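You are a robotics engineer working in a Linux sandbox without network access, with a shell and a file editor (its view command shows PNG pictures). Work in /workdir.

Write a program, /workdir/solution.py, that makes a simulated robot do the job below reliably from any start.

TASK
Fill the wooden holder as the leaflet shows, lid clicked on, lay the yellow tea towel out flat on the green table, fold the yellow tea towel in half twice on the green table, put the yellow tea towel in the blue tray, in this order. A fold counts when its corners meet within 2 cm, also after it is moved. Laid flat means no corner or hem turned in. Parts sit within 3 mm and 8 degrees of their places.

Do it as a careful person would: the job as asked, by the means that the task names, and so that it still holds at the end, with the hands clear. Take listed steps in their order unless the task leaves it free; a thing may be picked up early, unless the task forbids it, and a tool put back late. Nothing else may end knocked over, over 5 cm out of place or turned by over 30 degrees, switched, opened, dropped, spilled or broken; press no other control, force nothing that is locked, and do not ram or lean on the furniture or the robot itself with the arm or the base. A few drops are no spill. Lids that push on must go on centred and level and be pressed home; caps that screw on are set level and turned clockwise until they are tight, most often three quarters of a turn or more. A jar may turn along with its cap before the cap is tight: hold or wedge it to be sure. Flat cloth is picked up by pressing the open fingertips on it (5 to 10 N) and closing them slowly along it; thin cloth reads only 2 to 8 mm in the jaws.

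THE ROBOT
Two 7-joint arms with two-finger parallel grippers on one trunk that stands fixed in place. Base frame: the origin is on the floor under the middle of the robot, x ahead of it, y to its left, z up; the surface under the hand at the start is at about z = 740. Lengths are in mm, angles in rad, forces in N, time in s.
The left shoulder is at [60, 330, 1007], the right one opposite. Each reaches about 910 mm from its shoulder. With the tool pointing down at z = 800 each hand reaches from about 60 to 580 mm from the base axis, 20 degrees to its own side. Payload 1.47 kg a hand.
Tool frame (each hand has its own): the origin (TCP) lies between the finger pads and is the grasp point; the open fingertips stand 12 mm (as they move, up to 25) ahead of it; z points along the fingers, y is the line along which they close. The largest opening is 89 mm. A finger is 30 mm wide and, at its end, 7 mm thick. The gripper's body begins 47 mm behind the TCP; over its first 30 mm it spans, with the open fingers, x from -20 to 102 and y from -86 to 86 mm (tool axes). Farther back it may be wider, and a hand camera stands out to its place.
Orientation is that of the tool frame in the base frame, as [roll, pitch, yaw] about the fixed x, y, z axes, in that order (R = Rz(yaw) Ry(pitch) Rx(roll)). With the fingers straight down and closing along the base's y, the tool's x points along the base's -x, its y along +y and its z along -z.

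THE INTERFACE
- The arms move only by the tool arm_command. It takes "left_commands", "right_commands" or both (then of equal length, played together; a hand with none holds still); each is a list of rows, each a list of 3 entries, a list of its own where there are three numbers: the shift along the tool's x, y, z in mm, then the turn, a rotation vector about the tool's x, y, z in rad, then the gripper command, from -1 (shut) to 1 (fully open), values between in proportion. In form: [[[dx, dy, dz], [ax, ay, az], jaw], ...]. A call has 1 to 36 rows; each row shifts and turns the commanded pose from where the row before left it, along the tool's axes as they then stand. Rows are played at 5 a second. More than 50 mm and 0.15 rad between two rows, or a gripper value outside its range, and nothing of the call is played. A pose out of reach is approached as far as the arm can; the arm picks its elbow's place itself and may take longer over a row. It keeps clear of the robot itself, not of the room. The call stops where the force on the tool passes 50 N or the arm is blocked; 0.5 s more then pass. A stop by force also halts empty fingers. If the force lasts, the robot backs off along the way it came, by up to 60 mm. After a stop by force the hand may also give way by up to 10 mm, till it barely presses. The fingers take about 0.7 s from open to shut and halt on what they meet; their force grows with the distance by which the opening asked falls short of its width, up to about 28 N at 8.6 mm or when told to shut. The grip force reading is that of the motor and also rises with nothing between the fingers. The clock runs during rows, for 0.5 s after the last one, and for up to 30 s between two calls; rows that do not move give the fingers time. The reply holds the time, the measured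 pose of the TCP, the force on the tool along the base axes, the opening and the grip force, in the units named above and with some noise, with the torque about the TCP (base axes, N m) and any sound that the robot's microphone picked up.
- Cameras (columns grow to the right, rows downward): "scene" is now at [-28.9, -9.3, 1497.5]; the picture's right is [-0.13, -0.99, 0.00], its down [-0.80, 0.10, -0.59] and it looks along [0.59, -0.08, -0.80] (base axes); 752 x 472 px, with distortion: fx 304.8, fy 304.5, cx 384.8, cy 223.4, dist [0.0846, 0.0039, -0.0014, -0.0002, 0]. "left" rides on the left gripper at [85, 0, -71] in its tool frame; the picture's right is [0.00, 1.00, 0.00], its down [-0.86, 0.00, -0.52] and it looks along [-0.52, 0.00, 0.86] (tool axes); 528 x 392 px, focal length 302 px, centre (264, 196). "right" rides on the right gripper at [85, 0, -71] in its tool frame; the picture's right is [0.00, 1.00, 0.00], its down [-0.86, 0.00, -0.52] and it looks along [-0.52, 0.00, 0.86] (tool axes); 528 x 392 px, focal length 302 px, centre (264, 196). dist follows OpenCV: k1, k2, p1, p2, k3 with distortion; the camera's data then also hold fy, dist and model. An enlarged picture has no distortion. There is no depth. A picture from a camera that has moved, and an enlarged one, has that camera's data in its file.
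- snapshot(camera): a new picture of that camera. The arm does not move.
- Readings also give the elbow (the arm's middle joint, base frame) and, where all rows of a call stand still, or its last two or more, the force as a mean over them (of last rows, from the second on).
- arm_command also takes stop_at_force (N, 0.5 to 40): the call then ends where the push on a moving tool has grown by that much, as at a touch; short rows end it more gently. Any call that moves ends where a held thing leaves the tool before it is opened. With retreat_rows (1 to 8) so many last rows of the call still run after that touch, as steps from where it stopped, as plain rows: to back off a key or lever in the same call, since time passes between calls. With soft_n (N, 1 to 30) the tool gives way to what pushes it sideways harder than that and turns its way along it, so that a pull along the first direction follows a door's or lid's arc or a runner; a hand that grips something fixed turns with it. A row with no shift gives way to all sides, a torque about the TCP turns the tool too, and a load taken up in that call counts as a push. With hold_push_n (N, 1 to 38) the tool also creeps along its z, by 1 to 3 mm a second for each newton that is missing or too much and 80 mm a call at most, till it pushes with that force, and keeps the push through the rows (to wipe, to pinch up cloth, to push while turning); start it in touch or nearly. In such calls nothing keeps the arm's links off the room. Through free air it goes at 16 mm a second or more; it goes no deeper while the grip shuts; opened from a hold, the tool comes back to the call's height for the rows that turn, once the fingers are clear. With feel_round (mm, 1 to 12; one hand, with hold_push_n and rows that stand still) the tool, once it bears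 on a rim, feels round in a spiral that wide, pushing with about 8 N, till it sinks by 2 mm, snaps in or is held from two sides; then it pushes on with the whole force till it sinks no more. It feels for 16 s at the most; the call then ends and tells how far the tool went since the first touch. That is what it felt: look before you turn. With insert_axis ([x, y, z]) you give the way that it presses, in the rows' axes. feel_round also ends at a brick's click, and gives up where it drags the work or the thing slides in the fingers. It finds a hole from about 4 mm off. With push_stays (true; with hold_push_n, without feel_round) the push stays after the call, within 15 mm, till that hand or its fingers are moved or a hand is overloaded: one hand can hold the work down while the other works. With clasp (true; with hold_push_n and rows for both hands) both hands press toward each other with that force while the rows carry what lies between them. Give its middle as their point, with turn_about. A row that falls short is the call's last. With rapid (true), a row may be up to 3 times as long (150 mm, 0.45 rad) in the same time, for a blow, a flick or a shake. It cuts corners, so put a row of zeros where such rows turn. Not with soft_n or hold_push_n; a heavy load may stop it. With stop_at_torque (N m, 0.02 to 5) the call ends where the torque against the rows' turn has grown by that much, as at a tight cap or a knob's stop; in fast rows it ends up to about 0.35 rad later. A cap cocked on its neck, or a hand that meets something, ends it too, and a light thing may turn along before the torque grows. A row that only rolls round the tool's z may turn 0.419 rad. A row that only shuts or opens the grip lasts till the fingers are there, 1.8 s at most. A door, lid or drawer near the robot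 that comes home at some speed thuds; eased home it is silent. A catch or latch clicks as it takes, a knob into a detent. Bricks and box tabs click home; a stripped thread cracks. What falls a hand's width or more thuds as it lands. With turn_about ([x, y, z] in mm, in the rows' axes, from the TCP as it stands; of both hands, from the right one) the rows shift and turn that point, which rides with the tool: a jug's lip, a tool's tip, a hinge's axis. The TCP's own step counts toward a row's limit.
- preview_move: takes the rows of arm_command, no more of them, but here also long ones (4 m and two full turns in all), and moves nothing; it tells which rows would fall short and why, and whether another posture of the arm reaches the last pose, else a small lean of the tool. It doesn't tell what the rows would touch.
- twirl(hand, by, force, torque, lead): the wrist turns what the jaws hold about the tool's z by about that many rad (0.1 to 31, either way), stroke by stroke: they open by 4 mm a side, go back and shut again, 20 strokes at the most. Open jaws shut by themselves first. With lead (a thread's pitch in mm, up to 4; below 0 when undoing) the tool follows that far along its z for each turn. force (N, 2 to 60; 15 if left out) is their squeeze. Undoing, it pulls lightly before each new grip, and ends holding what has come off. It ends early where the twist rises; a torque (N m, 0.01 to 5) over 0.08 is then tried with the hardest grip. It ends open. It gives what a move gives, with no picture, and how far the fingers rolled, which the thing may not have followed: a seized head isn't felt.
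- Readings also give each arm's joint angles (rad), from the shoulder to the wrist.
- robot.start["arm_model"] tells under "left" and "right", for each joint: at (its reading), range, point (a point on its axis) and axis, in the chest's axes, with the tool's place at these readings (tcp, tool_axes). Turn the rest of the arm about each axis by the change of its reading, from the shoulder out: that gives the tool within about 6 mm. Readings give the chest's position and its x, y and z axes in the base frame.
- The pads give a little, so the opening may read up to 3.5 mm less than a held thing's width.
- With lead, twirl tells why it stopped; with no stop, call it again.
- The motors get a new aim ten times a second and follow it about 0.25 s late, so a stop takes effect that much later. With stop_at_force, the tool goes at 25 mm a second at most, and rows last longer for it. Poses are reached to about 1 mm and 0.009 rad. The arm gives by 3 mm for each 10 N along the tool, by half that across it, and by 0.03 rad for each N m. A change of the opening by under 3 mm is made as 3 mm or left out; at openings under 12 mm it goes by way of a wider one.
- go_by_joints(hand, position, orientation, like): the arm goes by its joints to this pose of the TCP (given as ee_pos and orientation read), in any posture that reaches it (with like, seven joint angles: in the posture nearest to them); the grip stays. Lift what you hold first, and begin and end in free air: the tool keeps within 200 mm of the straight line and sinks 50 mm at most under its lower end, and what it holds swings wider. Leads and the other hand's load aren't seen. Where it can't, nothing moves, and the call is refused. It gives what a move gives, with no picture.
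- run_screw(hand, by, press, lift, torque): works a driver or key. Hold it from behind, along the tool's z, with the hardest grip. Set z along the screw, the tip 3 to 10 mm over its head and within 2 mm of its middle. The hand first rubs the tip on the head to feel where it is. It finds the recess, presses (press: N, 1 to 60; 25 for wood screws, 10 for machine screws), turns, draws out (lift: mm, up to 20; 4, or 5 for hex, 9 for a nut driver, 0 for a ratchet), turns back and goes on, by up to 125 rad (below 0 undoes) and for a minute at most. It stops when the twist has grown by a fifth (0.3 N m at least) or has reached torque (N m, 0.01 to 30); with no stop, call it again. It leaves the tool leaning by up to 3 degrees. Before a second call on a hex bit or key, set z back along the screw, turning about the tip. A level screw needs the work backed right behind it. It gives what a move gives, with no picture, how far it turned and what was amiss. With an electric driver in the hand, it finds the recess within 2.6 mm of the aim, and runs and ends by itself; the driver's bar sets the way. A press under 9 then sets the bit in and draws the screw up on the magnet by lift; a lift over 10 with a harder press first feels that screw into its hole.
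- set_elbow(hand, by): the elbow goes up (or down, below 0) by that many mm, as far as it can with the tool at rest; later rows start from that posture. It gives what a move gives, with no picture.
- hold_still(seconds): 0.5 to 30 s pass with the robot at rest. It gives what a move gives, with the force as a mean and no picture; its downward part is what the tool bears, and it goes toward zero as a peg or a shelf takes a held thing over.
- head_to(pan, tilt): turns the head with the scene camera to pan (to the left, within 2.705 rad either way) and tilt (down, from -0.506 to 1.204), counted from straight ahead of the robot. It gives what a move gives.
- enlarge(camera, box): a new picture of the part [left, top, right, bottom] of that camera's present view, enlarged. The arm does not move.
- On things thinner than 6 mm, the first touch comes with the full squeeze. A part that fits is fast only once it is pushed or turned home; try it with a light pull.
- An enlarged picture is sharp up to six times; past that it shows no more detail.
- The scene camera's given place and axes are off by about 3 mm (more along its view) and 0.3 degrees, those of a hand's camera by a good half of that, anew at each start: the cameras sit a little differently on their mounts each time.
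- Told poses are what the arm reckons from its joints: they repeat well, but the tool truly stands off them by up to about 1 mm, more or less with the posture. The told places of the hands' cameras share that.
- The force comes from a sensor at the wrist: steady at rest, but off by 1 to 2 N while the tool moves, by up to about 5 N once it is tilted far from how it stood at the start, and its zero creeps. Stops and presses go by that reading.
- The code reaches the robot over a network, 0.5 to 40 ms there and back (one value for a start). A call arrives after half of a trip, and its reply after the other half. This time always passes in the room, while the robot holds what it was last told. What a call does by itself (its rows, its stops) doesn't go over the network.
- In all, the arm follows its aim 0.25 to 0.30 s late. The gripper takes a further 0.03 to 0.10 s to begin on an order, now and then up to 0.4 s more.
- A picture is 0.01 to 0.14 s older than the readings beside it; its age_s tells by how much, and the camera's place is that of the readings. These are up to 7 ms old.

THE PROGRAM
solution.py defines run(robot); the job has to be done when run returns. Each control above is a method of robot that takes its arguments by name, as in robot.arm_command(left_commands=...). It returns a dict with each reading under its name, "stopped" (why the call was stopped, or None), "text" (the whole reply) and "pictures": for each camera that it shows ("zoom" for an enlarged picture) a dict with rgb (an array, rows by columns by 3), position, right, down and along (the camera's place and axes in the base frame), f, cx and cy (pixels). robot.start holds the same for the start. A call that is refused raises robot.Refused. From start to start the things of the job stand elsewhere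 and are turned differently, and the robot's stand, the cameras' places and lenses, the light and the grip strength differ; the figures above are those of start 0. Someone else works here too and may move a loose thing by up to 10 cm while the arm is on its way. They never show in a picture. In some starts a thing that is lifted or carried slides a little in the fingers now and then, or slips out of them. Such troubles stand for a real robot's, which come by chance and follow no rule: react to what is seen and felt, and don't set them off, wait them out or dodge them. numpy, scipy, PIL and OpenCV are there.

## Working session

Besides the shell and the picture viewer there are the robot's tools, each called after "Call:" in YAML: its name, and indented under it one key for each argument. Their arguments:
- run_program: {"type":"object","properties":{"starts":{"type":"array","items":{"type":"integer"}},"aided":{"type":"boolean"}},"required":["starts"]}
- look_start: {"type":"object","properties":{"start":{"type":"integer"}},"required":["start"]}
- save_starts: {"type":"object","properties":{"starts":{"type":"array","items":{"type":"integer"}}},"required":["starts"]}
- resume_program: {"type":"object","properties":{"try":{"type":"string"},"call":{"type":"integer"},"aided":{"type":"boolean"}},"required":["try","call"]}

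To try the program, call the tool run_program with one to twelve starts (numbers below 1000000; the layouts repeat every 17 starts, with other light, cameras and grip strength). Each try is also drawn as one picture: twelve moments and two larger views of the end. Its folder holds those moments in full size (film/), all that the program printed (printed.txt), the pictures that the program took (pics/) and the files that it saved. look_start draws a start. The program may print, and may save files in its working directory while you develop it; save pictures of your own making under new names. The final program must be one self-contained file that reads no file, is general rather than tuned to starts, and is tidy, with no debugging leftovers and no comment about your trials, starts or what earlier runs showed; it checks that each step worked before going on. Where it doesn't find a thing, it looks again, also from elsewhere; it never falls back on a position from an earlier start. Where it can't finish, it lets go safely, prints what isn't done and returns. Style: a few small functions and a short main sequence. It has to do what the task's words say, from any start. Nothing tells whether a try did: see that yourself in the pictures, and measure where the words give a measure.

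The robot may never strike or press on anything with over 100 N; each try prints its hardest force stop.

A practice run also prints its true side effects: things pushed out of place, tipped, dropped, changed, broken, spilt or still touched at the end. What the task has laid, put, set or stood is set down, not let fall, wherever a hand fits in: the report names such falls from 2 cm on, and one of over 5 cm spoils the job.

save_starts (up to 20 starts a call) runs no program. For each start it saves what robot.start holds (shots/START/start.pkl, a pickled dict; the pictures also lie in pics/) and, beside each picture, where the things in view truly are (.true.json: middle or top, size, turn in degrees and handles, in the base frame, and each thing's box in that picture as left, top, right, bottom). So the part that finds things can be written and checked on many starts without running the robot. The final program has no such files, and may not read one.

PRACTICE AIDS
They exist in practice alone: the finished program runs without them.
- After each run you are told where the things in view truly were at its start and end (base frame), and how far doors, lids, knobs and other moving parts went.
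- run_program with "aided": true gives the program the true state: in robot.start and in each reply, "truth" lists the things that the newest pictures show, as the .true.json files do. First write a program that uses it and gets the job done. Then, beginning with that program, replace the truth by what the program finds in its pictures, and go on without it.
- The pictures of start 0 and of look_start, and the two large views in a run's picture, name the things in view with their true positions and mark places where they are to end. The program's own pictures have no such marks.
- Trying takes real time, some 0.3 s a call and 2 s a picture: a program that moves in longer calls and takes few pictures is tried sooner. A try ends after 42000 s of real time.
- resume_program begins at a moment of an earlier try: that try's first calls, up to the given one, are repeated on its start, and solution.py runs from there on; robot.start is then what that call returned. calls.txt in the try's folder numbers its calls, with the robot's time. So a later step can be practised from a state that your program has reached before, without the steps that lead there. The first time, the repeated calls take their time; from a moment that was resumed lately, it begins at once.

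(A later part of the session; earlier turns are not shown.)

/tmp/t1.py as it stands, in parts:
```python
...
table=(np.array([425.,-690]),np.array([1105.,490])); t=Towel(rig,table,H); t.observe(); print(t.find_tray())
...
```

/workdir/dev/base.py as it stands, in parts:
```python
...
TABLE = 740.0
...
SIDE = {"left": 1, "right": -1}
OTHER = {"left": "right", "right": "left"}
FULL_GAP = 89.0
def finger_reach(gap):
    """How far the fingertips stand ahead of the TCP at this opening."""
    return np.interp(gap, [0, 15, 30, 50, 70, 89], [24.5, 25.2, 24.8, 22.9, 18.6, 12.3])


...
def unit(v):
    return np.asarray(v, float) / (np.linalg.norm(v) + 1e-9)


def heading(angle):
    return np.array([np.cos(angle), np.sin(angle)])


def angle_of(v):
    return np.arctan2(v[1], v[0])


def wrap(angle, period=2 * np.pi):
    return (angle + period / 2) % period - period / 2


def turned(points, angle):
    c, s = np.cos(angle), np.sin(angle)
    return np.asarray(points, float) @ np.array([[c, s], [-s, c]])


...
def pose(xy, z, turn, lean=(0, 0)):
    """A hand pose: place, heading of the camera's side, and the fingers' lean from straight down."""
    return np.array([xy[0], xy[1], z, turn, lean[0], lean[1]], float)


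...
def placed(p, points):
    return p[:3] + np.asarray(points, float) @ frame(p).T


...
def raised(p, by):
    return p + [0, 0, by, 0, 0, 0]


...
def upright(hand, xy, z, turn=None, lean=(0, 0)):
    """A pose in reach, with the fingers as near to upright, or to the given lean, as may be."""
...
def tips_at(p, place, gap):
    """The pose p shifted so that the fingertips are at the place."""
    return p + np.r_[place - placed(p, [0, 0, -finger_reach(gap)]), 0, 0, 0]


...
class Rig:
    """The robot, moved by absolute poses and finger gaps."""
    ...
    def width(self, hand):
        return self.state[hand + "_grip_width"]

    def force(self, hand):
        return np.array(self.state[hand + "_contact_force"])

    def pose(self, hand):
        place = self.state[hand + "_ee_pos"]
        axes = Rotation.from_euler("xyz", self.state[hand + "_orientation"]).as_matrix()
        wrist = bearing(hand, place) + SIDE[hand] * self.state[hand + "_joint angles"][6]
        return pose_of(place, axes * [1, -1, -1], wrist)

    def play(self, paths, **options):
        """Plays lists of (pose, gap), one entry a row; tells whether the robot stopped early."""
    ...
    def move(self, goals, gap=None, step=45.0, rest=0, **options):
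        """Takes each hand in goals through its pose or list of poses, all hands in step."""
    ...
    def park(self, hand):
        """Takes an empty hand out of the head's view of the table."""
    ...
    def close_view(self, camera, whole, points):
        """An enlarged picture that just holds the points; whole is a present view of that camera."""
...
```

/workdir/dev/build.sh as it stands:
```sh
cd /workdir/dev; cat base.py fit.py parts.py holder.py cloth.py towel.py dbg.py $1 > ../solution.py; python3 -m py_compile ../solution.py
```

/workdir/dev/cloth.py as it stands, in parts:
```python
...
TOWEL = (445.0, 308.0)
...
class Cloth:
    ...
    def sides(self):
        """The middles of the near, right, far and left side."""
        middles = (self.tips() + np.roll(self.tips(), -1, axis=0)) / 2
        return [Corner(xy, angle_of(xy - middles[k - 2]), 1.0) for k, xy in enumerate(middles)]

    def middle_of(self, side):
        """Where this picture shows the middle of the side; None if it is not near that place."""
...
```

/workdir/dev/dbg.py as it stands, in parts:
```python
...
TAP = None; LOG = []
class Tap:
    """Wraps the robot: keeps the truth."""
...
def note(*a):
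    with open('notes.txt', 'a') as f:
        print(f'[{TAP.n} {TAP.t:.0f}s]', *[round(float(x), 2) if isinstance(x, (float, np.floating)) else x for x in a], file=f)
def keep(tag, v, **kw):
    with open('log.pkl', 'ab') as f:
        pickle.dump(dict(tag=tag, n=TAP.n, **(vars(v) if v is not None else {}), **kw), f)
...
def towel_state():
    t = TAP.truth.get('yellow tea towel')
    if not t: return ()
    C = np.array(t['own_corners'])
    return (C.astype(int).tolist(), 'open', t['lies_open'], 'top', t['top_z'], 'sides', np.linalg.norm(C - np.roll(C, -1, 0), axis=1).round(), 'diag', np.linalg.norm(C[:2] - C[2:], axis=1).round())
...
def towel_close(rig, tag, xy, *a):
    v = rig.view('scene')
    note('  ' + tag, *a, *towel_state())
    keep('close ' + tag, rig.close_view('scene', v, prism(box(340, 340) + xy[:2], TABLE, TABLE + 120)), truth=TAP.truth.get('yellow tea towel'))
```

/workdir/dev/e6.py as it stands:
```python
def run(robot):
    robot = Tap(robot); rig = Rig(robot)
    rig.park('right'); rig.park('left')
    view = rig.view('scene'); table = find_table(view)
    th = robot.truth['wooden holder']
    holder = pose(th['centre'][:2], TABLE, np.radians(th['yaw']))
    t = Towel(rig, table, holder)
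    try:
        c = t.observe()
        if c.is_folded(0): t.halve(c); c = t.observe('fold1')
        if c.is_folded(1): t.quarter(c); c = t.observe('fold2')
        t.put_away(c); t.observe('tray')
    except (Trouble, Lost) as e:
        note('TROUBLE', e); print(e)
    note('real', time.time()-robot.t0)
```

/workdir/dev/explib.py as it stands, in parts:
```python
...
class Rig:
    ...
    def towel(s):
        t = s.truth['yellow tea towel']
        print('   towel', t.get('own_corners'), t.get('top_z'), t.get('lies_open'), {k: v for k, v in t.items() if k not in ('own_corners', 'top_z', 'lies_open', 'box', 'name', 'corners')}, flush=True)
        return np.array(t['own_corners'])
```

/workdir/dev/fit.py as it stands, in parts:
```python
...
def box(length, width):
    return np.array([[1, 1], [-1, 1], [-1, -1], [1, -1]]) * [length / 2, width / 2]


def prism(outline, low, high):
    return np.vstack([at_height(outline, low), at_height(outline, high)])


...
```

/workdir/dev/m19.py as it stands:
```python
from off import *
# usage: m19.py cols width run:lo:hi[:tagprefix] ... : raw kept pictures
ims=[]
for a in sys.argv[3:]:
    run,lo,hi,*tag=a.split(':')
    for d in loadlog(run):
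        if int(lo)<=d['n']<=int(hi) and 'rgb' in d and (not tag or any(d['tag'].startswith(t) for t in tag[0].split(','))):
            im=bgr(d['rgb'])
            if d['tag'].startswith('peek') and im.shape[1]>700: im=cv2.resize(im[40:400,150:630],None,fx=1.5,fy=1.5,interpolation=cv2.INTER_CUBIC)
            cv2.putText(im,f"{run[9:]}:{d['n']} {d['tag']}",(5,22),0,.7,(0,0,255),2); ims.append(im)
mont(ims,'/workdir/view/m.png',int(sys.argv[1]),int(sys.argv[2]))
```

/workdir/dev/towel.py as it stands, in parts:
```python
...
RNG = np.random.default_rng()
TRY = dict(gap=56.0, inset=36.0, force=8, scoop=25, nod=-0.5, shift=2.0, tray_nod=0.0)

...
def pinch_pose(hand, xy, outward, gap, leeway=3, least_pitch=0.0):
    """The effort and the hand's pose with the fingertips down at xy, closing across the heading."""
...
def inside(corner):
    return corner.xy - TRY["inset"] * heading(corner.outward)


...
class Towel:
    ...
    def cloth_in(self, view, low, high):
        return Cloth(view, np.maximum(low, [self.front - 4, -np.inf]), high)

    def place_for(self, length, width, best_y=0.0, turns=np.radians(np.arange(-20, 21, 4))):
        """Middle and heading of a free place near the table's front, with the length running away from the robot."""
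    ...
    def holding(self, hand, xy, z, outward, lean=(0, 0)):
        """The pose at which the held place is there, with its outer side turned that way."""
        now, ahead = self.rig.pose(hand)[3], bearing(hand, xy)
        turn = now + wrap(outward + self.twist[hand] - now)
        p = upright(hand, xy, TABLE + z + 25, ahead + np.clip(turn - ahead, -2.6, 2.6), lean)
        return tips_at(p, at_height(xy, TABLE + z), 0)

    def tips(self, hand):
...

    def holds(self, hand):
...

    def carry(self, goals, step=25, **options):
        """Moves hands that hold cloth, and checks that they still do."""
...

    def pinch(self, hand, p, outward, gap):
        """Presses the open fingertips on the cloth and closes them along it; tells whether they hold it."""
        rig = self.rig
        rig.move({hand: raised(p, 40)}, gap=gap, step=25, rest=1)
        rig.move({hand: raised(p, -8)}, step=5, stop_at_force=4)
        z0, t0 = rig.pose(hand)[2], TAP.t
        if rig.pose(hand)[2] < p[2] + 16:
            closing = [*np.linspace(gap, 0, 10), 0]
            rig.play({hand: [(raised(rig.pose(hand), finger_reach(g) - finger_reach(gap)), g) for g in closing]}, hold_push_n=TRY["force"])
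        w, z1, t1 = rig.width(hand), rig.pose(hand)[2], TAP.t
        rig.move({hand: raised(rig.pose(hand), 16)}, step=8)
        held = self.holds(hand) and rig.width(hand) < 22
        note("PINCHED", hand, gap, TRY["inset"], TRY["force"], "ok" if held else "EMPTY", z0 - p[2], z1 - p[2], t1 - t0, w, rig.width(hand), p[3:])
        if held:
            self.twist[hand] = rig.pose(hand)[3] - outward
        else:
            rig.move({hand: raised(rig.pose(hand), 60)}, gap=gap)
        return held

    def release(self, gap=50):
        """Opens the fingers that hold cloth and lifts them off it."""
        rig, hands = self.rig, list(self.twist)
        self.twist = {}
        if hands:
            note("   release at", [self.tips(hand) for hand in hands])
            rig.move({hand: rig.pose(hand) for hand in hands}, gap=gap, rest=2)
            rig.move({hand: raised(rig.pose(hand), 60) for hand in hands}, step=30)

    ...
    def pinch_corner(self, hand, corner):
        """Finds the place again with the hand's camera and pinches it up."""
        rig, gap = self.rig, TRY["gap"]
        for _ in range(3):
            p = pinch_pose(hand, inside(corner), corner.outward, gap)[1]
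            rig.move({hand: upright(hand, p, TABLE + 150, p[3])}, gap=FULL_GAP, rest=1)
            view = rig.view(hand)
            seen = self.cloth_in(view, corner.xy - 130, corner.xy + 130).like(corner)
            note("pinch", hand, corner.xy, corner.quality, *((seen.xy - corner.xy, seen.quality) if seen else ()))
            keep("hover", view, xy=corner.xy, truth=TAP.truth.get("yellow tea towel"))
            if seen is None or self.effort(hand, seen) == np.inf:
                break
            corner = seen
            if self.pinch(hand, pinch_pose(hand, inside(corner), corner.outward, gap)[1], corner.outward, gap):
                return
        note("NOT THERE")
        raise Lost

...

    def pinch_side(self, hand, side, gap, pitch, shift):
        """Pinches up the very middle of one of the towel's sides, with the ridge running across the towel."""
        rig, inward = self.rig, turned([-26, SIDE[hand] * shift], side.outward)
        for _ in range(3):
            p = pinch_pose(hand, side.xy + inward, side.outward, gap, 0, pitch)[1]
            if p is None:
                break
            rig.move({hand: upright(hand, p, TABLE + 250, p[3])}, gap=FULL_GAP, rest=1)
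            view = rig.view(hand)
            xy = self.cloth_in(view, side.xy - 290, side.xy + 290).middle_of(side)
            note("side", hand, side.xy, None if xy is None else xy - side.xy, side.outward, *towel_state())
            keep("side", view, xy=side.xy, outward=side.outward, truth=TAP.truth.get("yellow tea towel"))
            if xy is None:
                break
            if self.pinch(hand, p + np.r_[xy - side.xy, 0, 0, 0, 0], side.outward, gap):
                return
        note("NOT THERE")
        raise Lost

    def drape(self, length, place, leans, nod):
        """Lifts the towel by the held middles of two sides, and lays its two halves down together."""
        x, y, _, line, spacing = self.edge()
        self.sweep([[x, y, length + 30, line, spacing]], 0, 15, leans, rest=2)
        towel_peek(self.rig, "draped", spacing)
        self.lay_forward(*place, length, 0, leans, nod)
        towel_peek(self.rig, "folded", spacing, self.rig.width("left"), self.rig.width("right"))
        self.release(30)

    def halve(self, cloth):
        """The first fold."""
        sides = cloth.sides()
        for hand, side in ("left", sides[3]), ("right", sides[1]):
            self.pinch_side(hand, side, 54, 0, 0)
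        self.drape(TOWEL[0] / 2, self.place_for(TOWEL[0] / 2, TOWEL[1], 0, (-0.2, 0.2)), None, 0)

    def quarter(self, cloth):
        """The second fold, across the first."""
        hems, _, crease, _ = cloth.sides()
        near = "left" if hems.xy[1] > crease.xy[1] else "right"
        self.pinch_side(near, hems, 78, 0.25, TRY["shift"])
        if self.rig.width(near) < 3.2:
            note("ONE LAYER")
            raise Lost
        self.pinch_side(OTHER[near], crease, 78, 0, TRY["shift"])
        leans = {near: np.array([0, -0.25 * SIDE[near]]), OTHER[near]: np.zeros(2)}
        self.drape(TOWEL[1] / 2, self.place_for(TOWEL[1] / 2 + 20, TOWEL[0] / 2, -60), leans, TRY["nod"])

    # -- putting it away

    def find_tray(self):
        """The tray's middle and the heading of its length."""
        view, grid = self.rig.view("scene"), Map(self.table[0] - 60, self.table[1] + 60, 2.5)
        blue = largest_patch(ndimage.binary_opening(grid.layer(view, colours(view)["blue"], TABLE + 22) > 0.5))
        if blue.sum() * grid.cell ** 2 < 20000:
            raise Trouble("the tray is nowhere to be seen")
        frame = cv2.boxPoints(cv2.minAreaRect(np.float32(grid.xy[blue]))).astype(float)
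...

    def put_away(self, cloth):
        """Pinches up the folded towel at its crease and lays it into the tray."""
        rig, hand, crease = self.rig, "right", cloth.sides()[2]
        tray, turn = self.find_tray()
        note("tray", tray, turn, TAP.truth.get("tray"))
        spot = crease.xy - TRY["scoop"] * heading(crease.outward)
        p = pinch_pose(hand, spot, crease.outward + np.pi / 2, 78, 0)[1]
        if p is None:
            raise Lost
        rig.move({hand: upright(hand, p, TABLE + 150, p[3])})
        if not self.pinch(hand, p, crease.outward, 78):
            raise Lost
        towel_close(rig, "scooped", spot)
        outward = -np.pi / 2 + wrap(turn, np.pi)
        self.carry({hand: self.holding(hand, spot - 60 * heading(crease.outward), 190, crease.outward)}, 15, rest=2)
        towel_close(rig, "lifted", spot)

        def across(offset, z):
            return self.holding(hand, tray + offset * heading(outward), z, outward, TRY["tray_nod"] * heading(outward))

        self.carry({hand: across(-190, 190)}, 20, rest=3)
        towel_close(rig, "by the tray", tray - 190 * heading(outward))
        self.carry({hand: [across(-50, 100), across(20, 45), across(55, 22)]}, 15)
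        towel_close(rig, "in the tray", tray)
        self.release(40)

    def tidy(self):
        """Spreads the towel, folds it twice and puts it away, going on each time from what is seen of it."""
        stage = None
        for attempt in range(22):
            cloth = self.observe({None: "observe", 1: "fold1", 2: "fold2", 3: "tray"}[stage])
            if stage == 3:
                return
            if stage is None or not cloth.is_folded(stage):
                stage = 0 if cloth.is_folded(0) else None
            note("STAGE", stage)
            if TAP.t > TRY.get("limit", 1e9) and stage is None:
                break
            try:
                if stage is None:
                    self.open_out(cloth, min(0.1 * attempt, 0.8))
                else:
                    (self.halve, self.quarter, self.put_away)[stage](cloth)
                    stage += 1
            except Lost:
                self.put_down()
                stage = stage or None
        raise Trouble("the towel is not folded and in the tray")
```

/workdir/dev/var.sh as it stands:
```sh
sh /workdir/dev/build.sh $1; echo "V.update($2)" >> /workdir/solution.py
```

View /workdir/view/m.png

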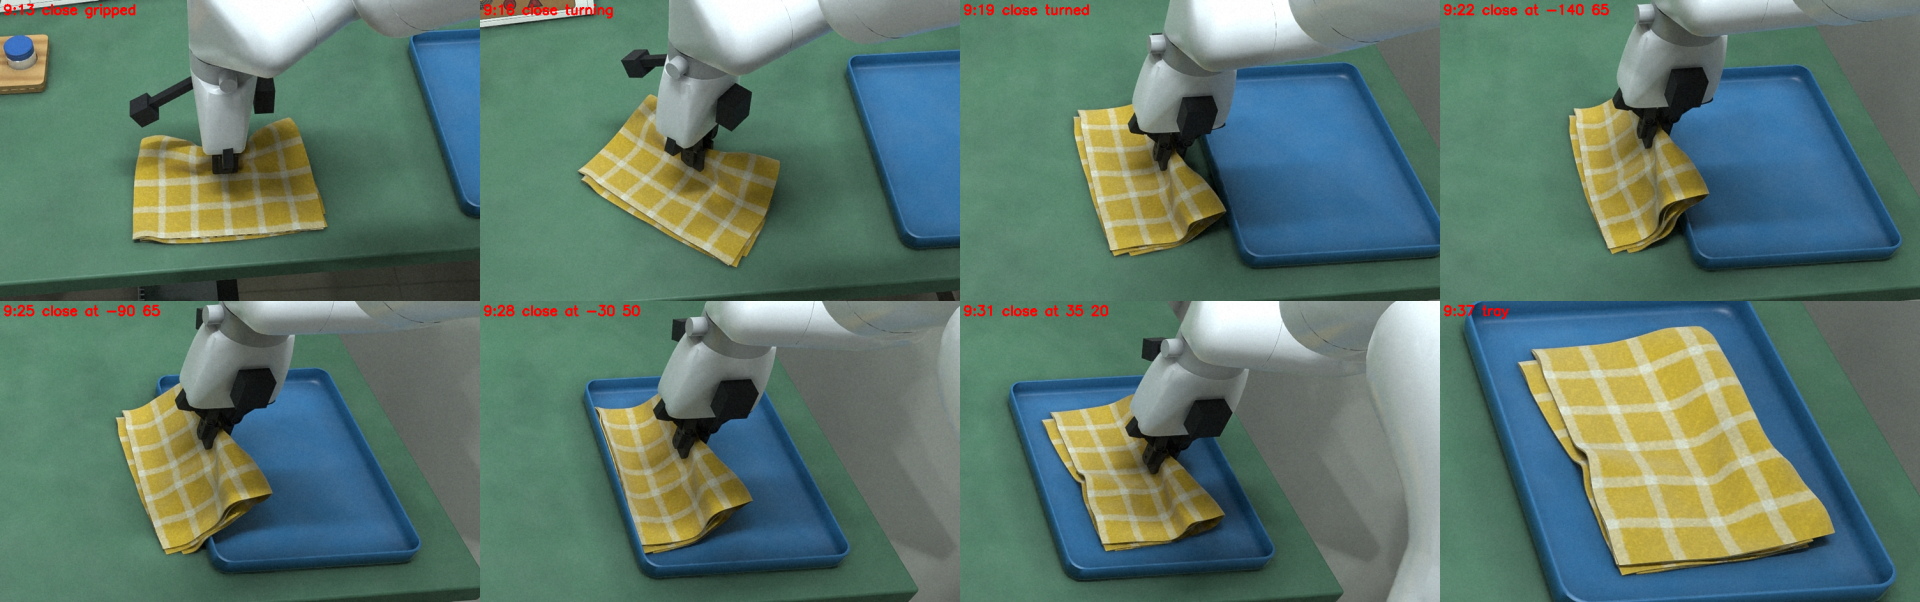

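```bash
cd /workdir; cp dev/towel.py dev/towel1.py; python3 - <<'EOF'
import re
s=open('dev/towel.py').read()
def sub(a,b,new):
    global s
    i=s.index(a); j=s.index(b,i); s=s[:i]+new+s[j:]
s=s.replace("TRY = dict(gap=56.0, inset=36.0, force=8, scoop=25, nod=-0.5, shift=2.0, tray_nod=0.0)","TRY = dict(gap=56.0, inset=36.0, force=8, nod=-0.5, until=14, nod1=0.0)")
sub("    def pinch(self","    def release(",'''    def pinch(self, grips, gap, until=0, drift=(0, 0)):
        """Presses open fingertips on the cloth and closes them along it; tells whether they all hold it.

        grips gives each hand's pose and the heading of the cloth's edge there. From the gap `until` on the
        fingers shut clear of the table. The hands go `drift` far for each millimetre that a finger closes.
        """
        rig = self.rig
        for hand, (p, _) in grips.items():
            rig.move({hand: raised(p, 30)}, gap=gap, step=25, rest=1)
            rig.move({hand: raised(p, -8)}, step=5, stop_at_force=4)
        z0, t0 = [round(float(rig.pose(hand)[2] - p[2]), 1) for hand, (p, _) in grips.items()], TAP.t
        if all(rig.pose(hand)[2] < p[2] + 16 for hand, (p, _) in grips.items()):
            closing = [(np.r_[np.multiply(drift, (gap - g) / 2), finger_reach(g) - finger_reach(gap), 0, 0, 0], g)
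                       for g in [*np.linspace(gap, until, 10), until]]
            rig.play({hand: [(rig.pose(hand) + shift, g) for shift, g in closing] for hand in grips}, hold_push_n=TRY["force"])
            if until:
                rig.move({hand: raised(rig.pose(hand), 6) for hand in grips})
                rig.move({hand: rig.pose(hand) for hand in grips}, gap=0, rest=1)
        w, t1 = [rig.width(hand) for hand in grips], TAP.t
        rig.move({hand: raised(rig.pose(hand), 16) for hand in grips}, step=8)
        held = all(self.holds(hand) and rig.width(hand) < 22 for hand in grips)
        note("PINCHED", "+".join(grips), gap, until, TRY["force"], "ok" if held else "EMPTY", z0, t1 - t0, w, [rig.width(hand) for hand in grips], *[p[3:] for p, _ in grips.values()])
        if held:
            self.twist.update({hand: rig.pose(hand)[3] - outward for hand, (_, outward) in grips.items()})
        else:
            rig.move({hand: rig.pose(hand) for hand in grips}, gap=gap, rest=1)
            rig.move({hand: raised(rig.pose(hand), 60) for hand in grips})
        return held

''')
s=s.replace("if self.pinch(hand, pinch_pose(hand, inside(corner), corner.outward, gap)[1], corner.outward, gap):",
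 "if self.pinch({hand: (pinch_pose(hand, inside(corner), corner.outward, gap)[1], corner.outward)}, gap):")
sub("    def pinch_side(","    def drape(",'''    def aim(self, hand, side, p):
        """Finds the middle of a side again with the hand's camera, and corrects the pose p for it."""
        if p is None:
            note("NOT IN REACH")
            raise Lost
        above = upright(hand, p, TABLE + 280, p[3])
        self.rig.move({hand: above - np.r_[200 * above[4:], 0, 0, 0, 0]}, gap=FULL_GAP, rest=1)
        view = self.rig.view(hand)
        xy = self.cloth_in(view, side.xy - 290, side.xy + 290).middle_of(side)
        note("side", hand, side.xy, None if xy is None else xy - side.xy, side.outward, *towel_state())
        keep("side", view, xy=side.xy, outward=side.outward, truth=TAP.truth.get("yellow tea towel"))
        if xy is None:
            note("NOT THERE")
            raise Lost
        return p + np.r_[xy - side.xy, 0, 0, 0, 0]

    def pinch_ridge(self, sides, gap, until):
        """Pinches up a ridge across the towel, by the very middles of two sides at once."""
        grips = {}
        for hand, side, pitch in sides:
            p = self.aim(hand, side, pinch_pose(hand, side.xy - 26 * heading(side.outward), side.outward, gap, 0, pitch)[1])
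            self.rig.move({hand: raised(p, 40)}, gap=gap, step=30)
            grips[hand] = p, side.outward
        if not self.pinch(grips, gap, until):
            raise Lost

''')
sub("    def halve(","    # -- putting it away",'''    def halve(self, cloth):
        """The first fold."""
        _, right, _, left = cloth.sides()
        self.pinch_ridge([("left", left, 0), ("right", right, 0)], 56, 0)
        self.drape(TOWEL[0] / 2, self.place_for(TOWEL[0] / 2, TOWEL[1], 0, (-0.2, 0.2)), {hand: np.zeros(2) for hand in SIDE}, TRY["nod1"])

    def quarter(self, cloth):
        """The second fold, across the first."""
        hems, _, crease, _ = cloth.sides()
        near = "left" if hems.xy[1] > crease.xy[1] else "right"
        self.pinch_ridge([(near, hems, 0.25), (OTHER[near], crease, 0)], 78, TRY["until"])
        leans = {near: np.array([0, -0.25 * SIDE[near]]), OTHER[near]: np.zeros(2)}
        self.drape(TOWEL[1] / 2, self.place_for(TOWEL[1] / 2 + 20, TOWEL[0] / 2, -40), leans, TRY["nod"])

''')
sub("    def put_away(","    def tidy(",'''    def scoop(self, crease):
        """Grips all layers at the middle of the crease: one finger pins them while the other pushes them up."""
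        ahead, gap = heading(crease.outward), 78
        spot = crease.xy - 21 * ahead
        p = self.aim("right", crease, pinch_pose("right", spot, crease.outward + np.pi / 2, gap, 0)[1])
        p = tips_at(p - np.r_[0, 0, 0, 0, 0.04 * ahead], placed(p, [0, 0, -finger_reach(gap)]), gap)
        if not self.pinch({"right": (p, crease.outward)}, gap, 0, -ahead) or self.rig.width("right") < 7:
            raise Lost

    def put_away(self, cloth):
        """Draws the folded towel round by its crease, and over the rim into the tray."""
        hand, crease = "right", cloth.sides()[2]
        self.scoop(crease)
        tray, turn = self.find_tray()
        note("tray", tray, turn, TAP.truth.get("tray"))
        outward = -np.pi / 2 + wrap(turn, np.pi)
        start, end = self.tips(hand)[:2], tray - 170 * heading(outward)
        knee = np.array([end[0], start[1]])
        curve = [self.holding(hand, (1 - s) ** 2 * start + 2 * s * (1 - s) * knee + s * s * end, 25,
                              crease.outward + s * (outward - crease.outward)) for s in np.linspace(0, 1, 7)[1:]]
        self.carry({hand: curve}, 15)
        towel_close(self.rig, "turned", end)
        self.carry({hand: [self.holding(hand, tray + across * heading(outward), z, outward)
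                           for across, z in [(-140, 65), (-90, 65), (-30, 50), (35, 20)]]}, 12)
        towel_close(self.rig, "in the tray", tray)
        self.release(40)

''')
s=s.replace('''        self.scoop(crease)
        tray, turn = self.find_tray()
        note("tray", tray, turn, TAP.truth.get("tray"))
''','''        tray, turn = self.find_tray()
        note("tray", tray, turn, TAP.truth.get("tray"))
        self.scoop(crease)
''')
open('dev/towel.py','w').write(s)
EOF
cat /tmp/t1.py; python3 /tmp/t1.py 2>&1 | tail -5; sh dev/build.sh e6.py
```

```text
exec(open('/workdir/dev/mock.py').read())
L=loadlog('010_start9')
H=[d for d in L if d['tag']=='compare'][-1]['holder']
m=Tap(Mock([d for d in L if d['tag']=='peek laid'][-1:])); rig=Rig(m)
table=(np.array([425.,-690]),np.array([1105.,490])); t=Towel(rig,table,H); t.observe(); print(t.find_tray())
for n in (271,297,324):
    m._r.pics=[d for d in L if d['n']==n]
    c=Cloth(rig.view('scene'),*table); pair=t.choose_pair(c,0); print(n,{h:k.xy for h,k in pair.items()},c.is_folded(0),c.lengths(),c.area, hem_side(pair['left'],pair['right']))
t.open_out(c,0); t.pinch_corner('left',pair['left']); t.pinch_corner('right',pair['right']); t.sweep([[400,0,300,1.57,300]],0); t.put_down()
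t.halve(c); t.find_tray=lambda:(np.array([600,-450.]),0.1)
c.tips=lambda o=c.tips(): (o-[450,-170])*[.5,1]+[450,-100]
Cloth.middle_of=lambda s,side: side.xy
rig.width=lambda h: 4
t.quarter(c); t.put_away(c)
print(open('notes.txt').read()[-1500:])
[96 0s]   lifted
[99 0s]   by the tray
[102 0s]   in the tray
[103 0s]    release at [array([ 605.49, -504.73,   22.  ])]
```

```bash
cd /workdir; sed -i 's/rig.width=lambda h: 4/rig.width=lambda h: 8/' /tmp/t1.py; python3 /tmp/t1.py 2>&1 | tail -8 | cut -c1-200
```

```text
[87 0s]    release at [array([589.  ,  42.17,  16.  ]), array([ 589.  , -122.17,   16.  ])]
[89 0s] tray [ 600. -450.] 0.1 None
[91 0s] side right [ 680.13 -104.87] [0. 0.] -0.01
[95 0s] PINCHED right 78 0 8 ok [-8.0] 0.0 [8] [8] [ 1.56 -0.04  0.  ]
[97 0s]   turned
[100 0s]   in the tray
[101 0s]    release at [array([ 603.49, -484.82,   20.  ])]
```

Call:
resume_program:
  try: "010_start9"
  call: 324
  aided: true

```text
start 9: the program ran to its end; ended at 507 s after 33 calls; force stops 0; side effects: none; picture: runs/020_start9/film.png
truly, at the start (base frame, mm): wooden holder middle [761.0, 284.0, 769.0], turned -91.0 degrees; large pastry ring middle [627.0, 208.0, 748.0], turned -57.0 degrees; medium pastry ring middle [519.0, 405.0, 748.0], turned 91.0 degrees; small pastry ring middle [566.0, 86.0, 748.0], turned 103.0 degrees; tiny pastry ring middle [548.0, 252.0, 748.0], turned 161.0 degrees; round cake stamp middle [507.0, 479.0, 765.0], turned -123.0 degrees; square cake stamp middle [448.0, 356.0, 765.0], turned 57.0 degrees; triangular cake stamp middle [667.0, 336.0, 765.0], turned -136.0 degrees; oblong cake stamp middle [586.0, 393.0, 765.0], turned 99.0 degrees; dye pot middle [662.0, 474.0, 755.0], turned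 -25.0 degrees; dye pot lid middle [487.0, 265.0, 746.0], turned -109.0 degrees; yellow tea towel middle [717.0, -80.0, 760.0], its own corners [[635.0, -123.0, 741.0], [722.0, -200.0, 752.0], [864.0, -25.0, 741.0], [720.0, 72.0, 741.0]], 28% lying open; green table top [765.0, -50.0, 740.0], turned -90.0 degrees; tray top [605.0, -466.0, 744.0], turned -91.0 degrees
truly, at the end (base frame, mm): wooden holder middle [760.0, 285.0, 769.0], turned -91.0 degrees; large pastry ring middle [761.0, 362.0, 766.0], turned -42.0 degrees; medium pastry ring middle [761.0, 363.0, 776.0], turned 84.0 degrees; small pastry ring middle [761.0, 362.0, 786.0], turned 131.0 degrees; tiny pastry ring middle [761.0, 363.0, 796.0], turned 172.0 degrees; round cake stamp middle [736.0, 303.0, 775.0], turned -142.0 degrees; square cake stamp middle [785.0, 302.0, 775.0], turned 89.0 degrees; triangular cake stamp middle [737.0, 251.0, 775.0], turned -91.0 degrees; oblong cake stamp middle [785.0, 250.0, 775.0], turned 90.0 degrees; dye pot middle [759.0, 198.0, 765.0], turned -35.0 degrees; dye pot lid middle [759.0, 198.0, 781.0], turned -103.0 degrees; yellow tea towel middle [583.0, -48.0, 743.0], its own corners [[455.0, 99.0, 741.0], [515.0, -205.0, 749.0], [515.0, -239.0, 741.0], [436.0, 69.0, 751.0]], 52% lying open; green table top [765.0, -50.0, 740.0], turned -90.0 degrees; tray top [605.0, -466.0, 744.0], turned -91.0 degrees
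```

```bash
cd /workdir; cut -c1-300 runs/020_start9/notes.txt; cd dev; python3 m19.py 4 480 020_start9:6:999
```

```text
[5 447s] OBSERVE area 138 [310. 442. 306. 439.] [0.69, 0.55, 0.45, 0.13] [[459, -13, 741], [464, -325, 747], [905, -326, 744], [901, -20, 741]] open 0.95 top 752.0 sides [312. 441. 306. 442.] diag [545. 533.]
[7 452s] side left [677.03 -14.36] [-0.19 -0.85] 1.6 [[459, -13, 741], [464, -325, 747], [905, -326, 744], [901, -20, 741]] open 0.95 top 752.0 sides [312. 441. 306. 442.] diag [545. 533.]
[10 459s] side right [ 687.3  -322.14] [-5.02 -6.63] -1.54 [[459, -13, 741], [464, -325, 747], [905, -326, 744], [901, -20, 741]] open 0.95 top 752.0 sides [312. 441. 306. 442.] diag [545. 533.]
[17 477s] PINCHED left+right 56 0 8 ok [1.9, 2.6] 9.2 [3.0, 5.9] [3.0, 3.3] [-1.54  0.01 -0.15] [1.6 0.  0. ]
[17 477s] place [583.86 -40.  ] 0.2 26.62
[19 482s]   draped 258.22 [[688, -17, 797], [664, -321, 800], [659, -351, 798], [675, -43, 770]] open 0.09 top 1007.0 sides [305.  30. 310.  40.] diag [335. 280.]
[22 492s]   folded 258.22 3.0 3.3 [[455, 99, 741], [515, -206, 748], [516, -239, 741], [436, 69, 751]] open 0.5 top 772.0 sides [311.  34. 318.  37.] diag [343. 286.]
[22 492s]    release at [array([642.72, 102.85,  17.5 ]), array([ 695.35, -148.14,   18.4 ])]
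[30 502s] FOLD1 area 77 [338. 221. 313. 215.] [0.67, 0.32, 0.27, 0.05, 0.02] [[455, 99, 741], [515, -205, 749], [515, -239, 741], [436, 69, 751]] open 0.52 top 769.0 sides [310.  35. 318.  37.] diag [343. 285.]
[31 502s] tray [ 602.23 -460.9 ] -0.02 {'name': 'tray', 'top': [605.0, -466.0, 744.0], 'size': [229.0, 299.0], 'yaw': -91.0}
[33 507s] side right [696.97 -21.4 ] None 0.21 [[455, 99, 741], [515, -205, 749], [515, -239, 741], [436, 69, 751]] open 0.52 top 769.0 sides [310.  35. 318.  37.] diag [343. 285.]
[33 507s] NOT THERE
[33 507s] TROUBLE 
[33 507s] real 199.6
```

View /workdir/view/m.png

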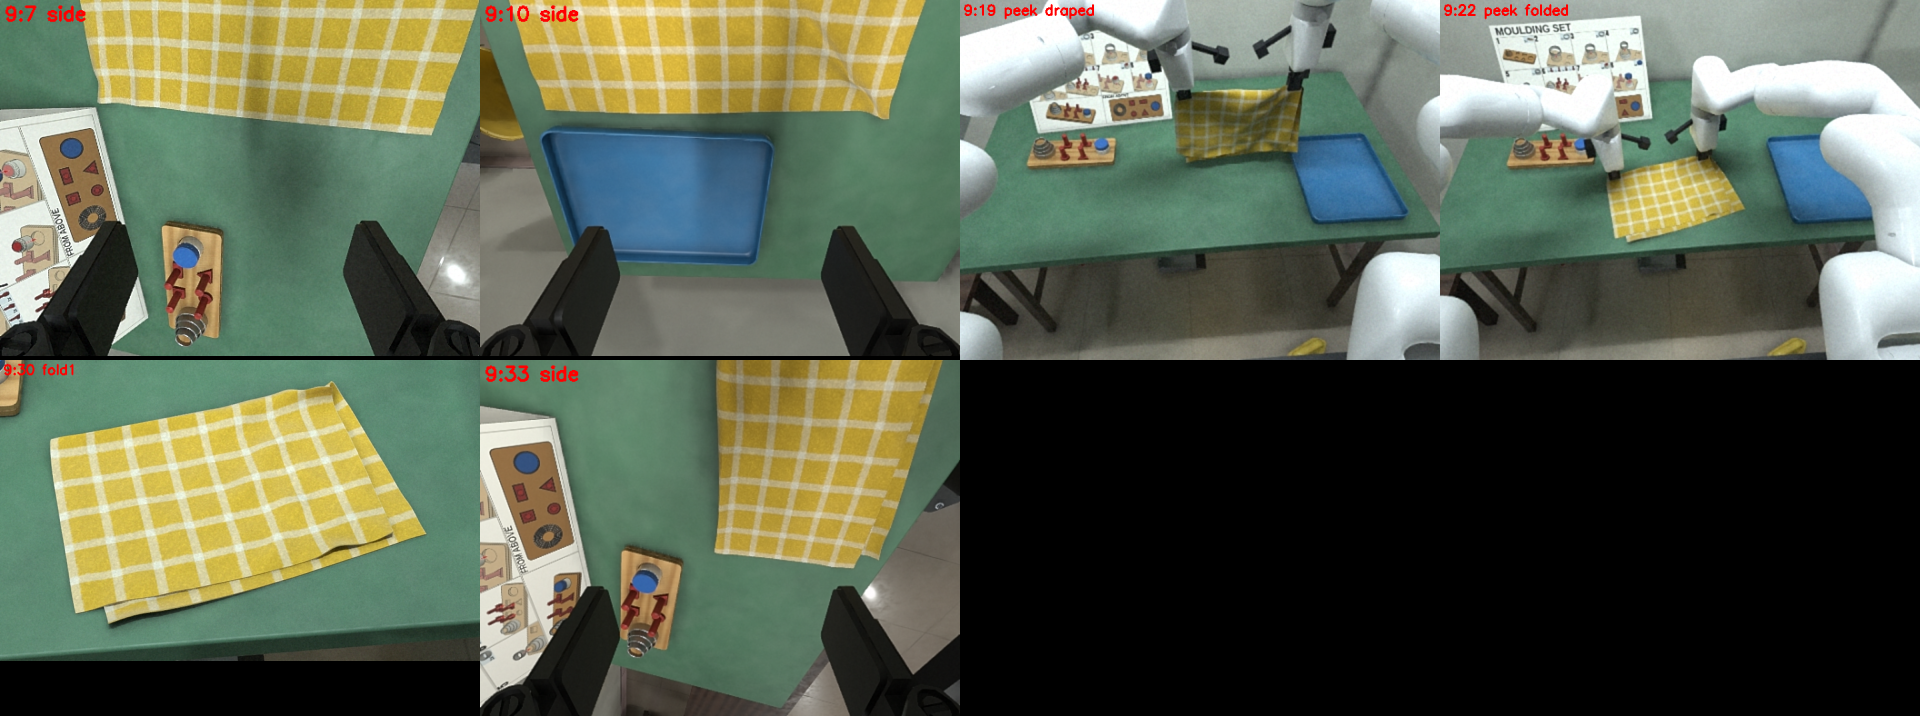

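```bash
cd /workdir; cat > dev/e11.py <<'EOF'
def corners(rig):
    v = rig.view('scene')
    return np.array(TAP.truth['yellow tea towel']['own_corners'])
def run(robot):
    robot = Tap(robot); rig = Rig(robot)
    rig.park('right'); rig.park('left')
    C = corners(rig); gap = V['gap']; note('VARIANT', V)
    along = unit((C[2] + C[3] - C[0] - C[1])[:2]); left = turned(along, np.pi / 2)
    spots = {'left': ((C[0] + C[3])[:2] / 2 - V['inset'] * left + V['off'] * along, angle_of(left)), 'right': ((C[1] + C[2])[:2] / 2 + V['inset'] * left + V['off'] * along, angle_of(-left))}
    P = {h: pinch_pose(h, xy, out, gap, 0, V['pitch'])[1] for h, (xy, out) in spots.items()}
    rig.move({h: upright(h, P[h], TABLE + 120, P[h][3]) for h in SIDE}, gap=gap)
    rig.move({h: raised(P[h], 20) for h in SIDE}, rest=1)
    def tell(tag, pic=True):
        F = [f"{rig.force(h)[2]:.1f}/{np.dot(rig.state[h + '_torque'][:2], left):.2f}/{rig.width(h):.1f}" for h in SIDE]
        C1 = corners(rig); D = (C1 - C)[:, :2] @ along * [1, 1, -1, -1]
        if pic:
            for h in SIDE:
                v = rig.view(h); keep(f'{tag} {h}', rig.close_view(h, v, prism(box(70, 70) + spots[h][0], TABLE, TABLE + 30)))
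        note(tag, 'F/T/w', *F, 'A/D', D[[0, 3]].round(), 'B/C', D[[1, 2]].round(), 'z', (C1[:, 2] - TABLE).round(), TAP.truth['yellow tea towel']['top_z'])
    for h in SIDE: rig.move({h: raised(P[h], -8)}, step=5, stop_at_force=3)
    rig.play({h: [(rig.pose(h), gap)] * 4 for h in SIDE}, hold_push_n=V['force']); tell('touch', V['pic'])
    last = gap
    for until in V['until']:
        steps = np.linspace(last, until, 2 + int((last - until) / 6))[1:]
        rig.play({h: [(raised(rig.pose(h), V['comp'] * (finger_reach(g) - finger_reach(last))), g) for g in [*steps, steps[-1]]] for h in SIDE}, hold_push_n=V['force'])
        last = until; tell(f'to {until}', V['pic'])
    if last:
        rig.move({h: raised(rig.pose(h), 6) for h in SIDE}); rig.move({h: rig.pose(h) for h in SIDE}, gap=0, rest=1); tell('shut', V['pic'])
    rig.move({h: raised(rig.pose(h), 16) for h in SIDE}, step=8); tell('lifted', V['pic'])
    rig.move({h: upright(h, rig.pose(h), rig.pose(h)[2] + 235, rig.pose(h)[3]) for h in SIDE}, step=15, rest=2); tell('hanging', False)
    note('tips', [placed(rig.pose(h), [0, 0, -finger_reach(0)])[2] - TABLE for h in SIDE], 'real', time.time()-robot.t0)
V = dict(gap=56, inset=26, off=0, force=8, until=(42, 28, 14, 0), pitch=0, comp=1, pic=True)
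EOF
sh dev/var.sh e11.py ""
```

```text
(no output)
```

Call:
resume_program:
  try: "010_start9"
  call: 324
  aided: true

```text
start 9: the program ran to its end; ended at 471 s after 45 calls; force stops 0; side effects: ms towel is still touched; picture: runs/021_start9/film.png
truly, at the start (base frame, mm): wooden holder middle [761.0, 284.0, 769.0], turned -91.0 degrees; large pastry ring middle [627.0, 208.0, 748.0], turned -57.0 degrees; medium pastry ring middle [519.0, 405.0, 748.0], turned 91.0 degrees; small pastry ring middle [566.0, 86.0, 748.0], turned 103.0 degrees; tiny pastry ring middle [548.0, 252.0, 748.0], turned 161.0 degrees; round cake stamp middle [507.0, 479.0, 765.0], turned -123.0 degrees; square cake stamp middle [448.0, 356.0, 765.0], turned 57.0 degrees; triangular cake stamp middle [667.0, 336.0, 765.0], turned -136.0 degrees; oblong cake stamp middle [586.0, 393.0, 765.0], turned 99.0 degrees; dye pot middle [662.0, 474.0, 755.0], turned -25.0 degrees; dye pot lid middle [487.0, 265.0, 746.0], turned -109.0 degrees; yellow tea towel middle [717.0, -80.0, 760.0], its own corners [[635.0, -123.0, 741.0], [722.0, -200.0, 752.0], [864.0, -25.0, 741.0], [720.0, 72.0, 741.0]], 28% lying open; green table top [765.0, -50.0, 740.0], turned -90.0 degrees; tray top [605.0, -466.0, 744.0], turned -91.0 degrees
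truly, at the end (base frame, mm): wooden holder middle [760.0, 285.0, 769.0], turned -91.0 degrees; large pastry ring middle [761.0, 362.0, 766.0], turned -42.0 degrees; medium pastry ring middle [761.0, 363.0, 776.0], turned 84.0 degrees; small pastry ring middle [761.0, 362.0, 786.0], turned 131.0 degrees; tiny pastry ring middle [761.0, 363.0, 796.0], turned 172.0 degrees; round cake stamp middle [736.0, 303.0, 775.0], turned -142.0 degrees; square cake stamp middle [785.0, 302.0, 775.0], turned 89.0 degrees; triangular cake stamp middle [737.0, 251.0, 775.0], turned -91.0 degrees; oblong cake stamp middle [785.0, 250.0, 775.0], turned 90.0 degrees; dye pot middle [759.0, 198.0, 765.0], turned -35.0 degrees; dye pot lid middle [759.0, 198.0, 781.0], turned -103.0 degrees; yellow tea towel middle [687.0, -177.0, 889.0], its own corners [[685.0, -13.0, 792.0], [665.0, -317.0, 793.0], [666.0, -347.0, 792.0], [676.0, -36.0, 763.0]], 8% lying open; green table top [765.0, -50.0, 740.0], turned -90.0 degrees; tray top [605.0, -466.0, 744.0], turned -91.0 degrees; blue tray middle [605.0, -466.0, 752.0], turned -91.0 degrees; holder leaflet middle [979.0, 206.0, 873.0], turned -85.0 degrees
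```

```bash
cd /workdir; cut -c1-300 runs/021_start9/notes.txt; cd dev; python3 m19.py 4 480 021_start9:0:999
```

```text
[3 447s] VARIANT {'gap': 56, 'inset': 26, 'off': 0, 'force': 8, 'until': (42, 28, 14, 0), 'pitch': 0, 'comp': 1, 'pic': True}
[13 458s] touch F/T/w 7.6/0.09/56.2 7.8/0.23/57.4 A/D [ 1. -0.] B/C [ 0. -0.] z [1. 7. 4. 1.] 752.0
[19 460s] to 42 F/T/w 8.0/0.00/42.9 7.6/0.06/42.9 A/D [ 8. -1.] B/C [ 8. -1.] z [1. 7. 5. 1.] 754.0
[25 462s] to 28 F/T/w 8.6/0.07/28.5 7.8/0.01/28.1 A/D [15.  1.] B/C [16.  2.] z [1. 7. 2. 1.] 761.0
[31 464s] to 14 F/T/w 8.8/0.00/14.8 7.6/0.04/14.1 A/D [23.  7.] B/C [22. 10.] z [1. 7. 1. 1.] 761.0
[37 466s] to 0 F/T/w 7.6/0.05/2.2 7.7/-0.02/3.3 A/D [26.  7.] B/C [33. 14.] z [1. 7. 1. 1.] 769.0
[43 467s] lifted F/T/w 0.1/-0.05/2.2 -0.6/-0.05/3.0 A/D [26.  5.] B/C [32. 15.] z [1. 7. 1. 1.] 770.0
[45 471s] hanging F/T/w -0.1/0.03/2.2 -0.4/-0.06/3.0 A/D [226. 225.] B/C [201. 239.] z [52. 53. 52. 23.] 1002.0
[45 471s] tips [np.float64(248.6774505499352), np.float64(247.10033732152033)] real 97.24
```

View /workdir/view/m.png

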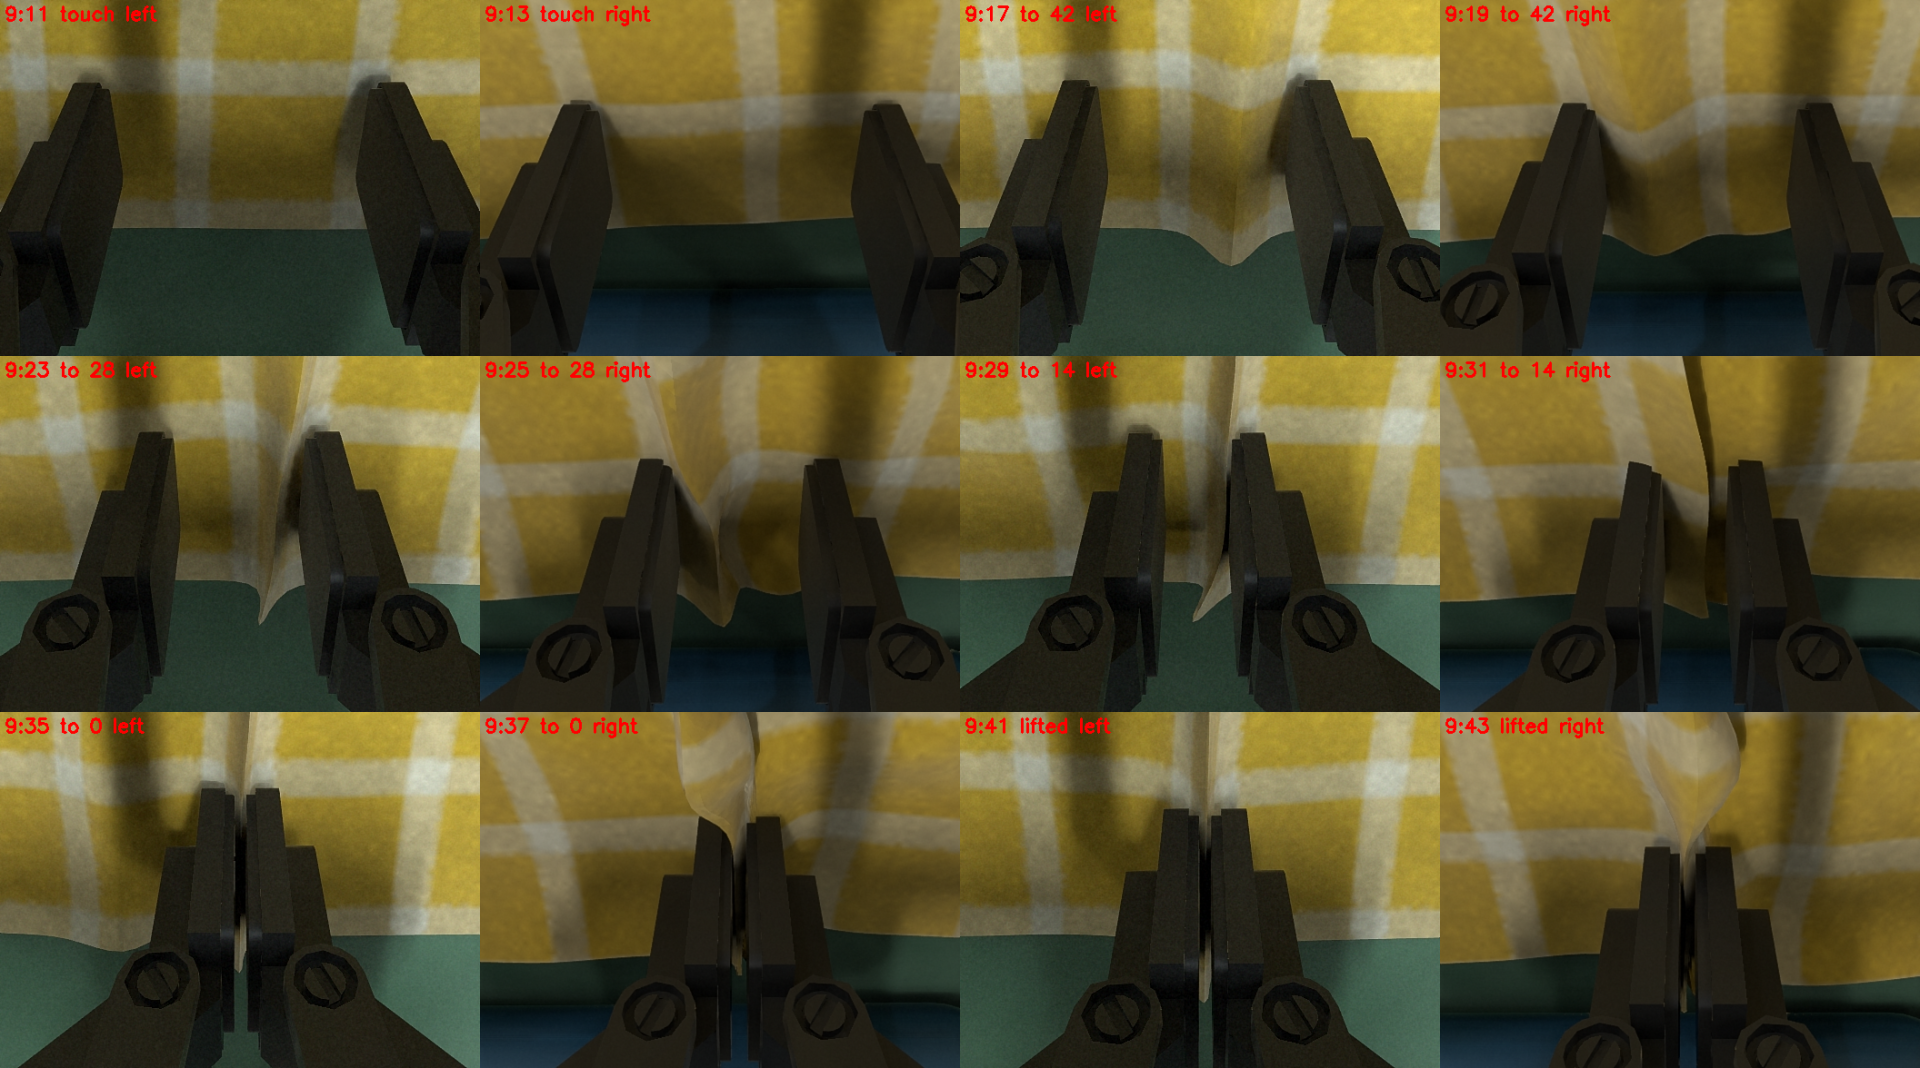

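```bash
cd /workdir; sh dev/var.sh e11.py "gap=64, off=1.5, pic=False, until=(48,32,16,0)"
```

```text
(no output)
```

Call:
resume_program:
  try: "010_start9"
  call: 324
  aided: true

```text
start 9: the program ran to its end; ended at 471 s after 21 calls; force stops 0; side effects: ms towel is still touched; picture: runs/022_start9/film.png
truly, at the start (base frame, mm): wooden holder middle [761.0, 284.0, 769.0], turned -91.0 degrees; large pastry ring middle [627.0, 208.0, 748.0], turned -57.0 degrees; medium pastry ring middle [519.0, 405.0, 748.0], turned 91.0 degrees; small pastry ring middle [566.0, 86.0, 748.0], turned 103.0 degrees; tiny pastry ring middle [548.0, 252.0, 748.0], turned 161.0 degrees; round cake stamp middle [507.0, 479.0, 765.0], turned -123.0 degrees; square cake stamp middle [448.0, 356.0, 765.0], turned 57.0 degrees; triangular cake stamp middle [667.0, 336.0, 765.0], turned -136.0 degrees; oblong cake stamp middle [586.0, 393.0, 765.0], turned 99.0 degrees; dye pot middle [662.0, 474.0, 755.0], turned -25.0 degrees; dye pot lid middle [487.0, 265.0, 746.0], turned -109.0 degrees; yellow tea towel middle [717.0, -80.0, 760.0], its own corners [[635.0, -123.0, 741.0], [722.0, -200.0, 752.0], [864.0, -25.0, 741.0], [720.0, 72.0, 741.0]], 28% lying open; green table top [765.0, -50.0, 740.0], turned -90.0 degrees; tray top [605.0, -466.0, 744.0], turned -91.0 degrees
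truly, at the end (base frame, mm): wooden holder middle [760.0, 285.0, 769.0], turned -91.0 degrees; large pastry ring middle [761.0, 362.0, 766.0], turned -42.0 degrees; medium pastry ring middle [761.0, 363.0, 776.0], turned 84.0 degrees; small pastry ring middle [761.0, 362.0, 786.0], turned 131.0 degrees; tiny pastry ring middle [761.0, 363.0, 796.0], turned 172.0 degrees; round cake stamp middle [736.0, 303.0, 775.0], turned -142.0 degrees; square cake stamp middle [785.0, 302.0, 775.0], turned 89.0 degrees; triangular cake stamp middle [737.0, 251.0, 775.0], turned -91.0 degrees; oblong cake stamp middle [785.0, 250.0, 775.0], turned 90.0 degrees; dye pot middle [759.0, 198.0, 765.0], turned -35.0 degrees; dye pot lid middle [759.0, 198.0, 781.0], turned -103.0 degrees; yellow tea towel middle [686.0, -175.0, 890.0], its own corners [[690.0, -12.0, 792.0], [677.0, -321.0, 794.0], [691.0, -344.0, 794.0], [688.0, -35.0, 762.0]], 7% lying open; green table top [765.0, -50.0, 740.0], turned -90.0 degrees; tray top [605.0, -466.0, 744.0], turned -91.0 degrees; blue tray middle [605.0, -466.0, 752.0], turned -91.0 degrees; holder leaflet middle [979.0, 206.0, 873.0], turned -85.0 degrees
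```

```bash
cd /workdir; sh dev/var.sh e11.py "gap=78, off=1.5, pic=False, until=(64,48,32,16,0)"
```

```text
(no output)
```

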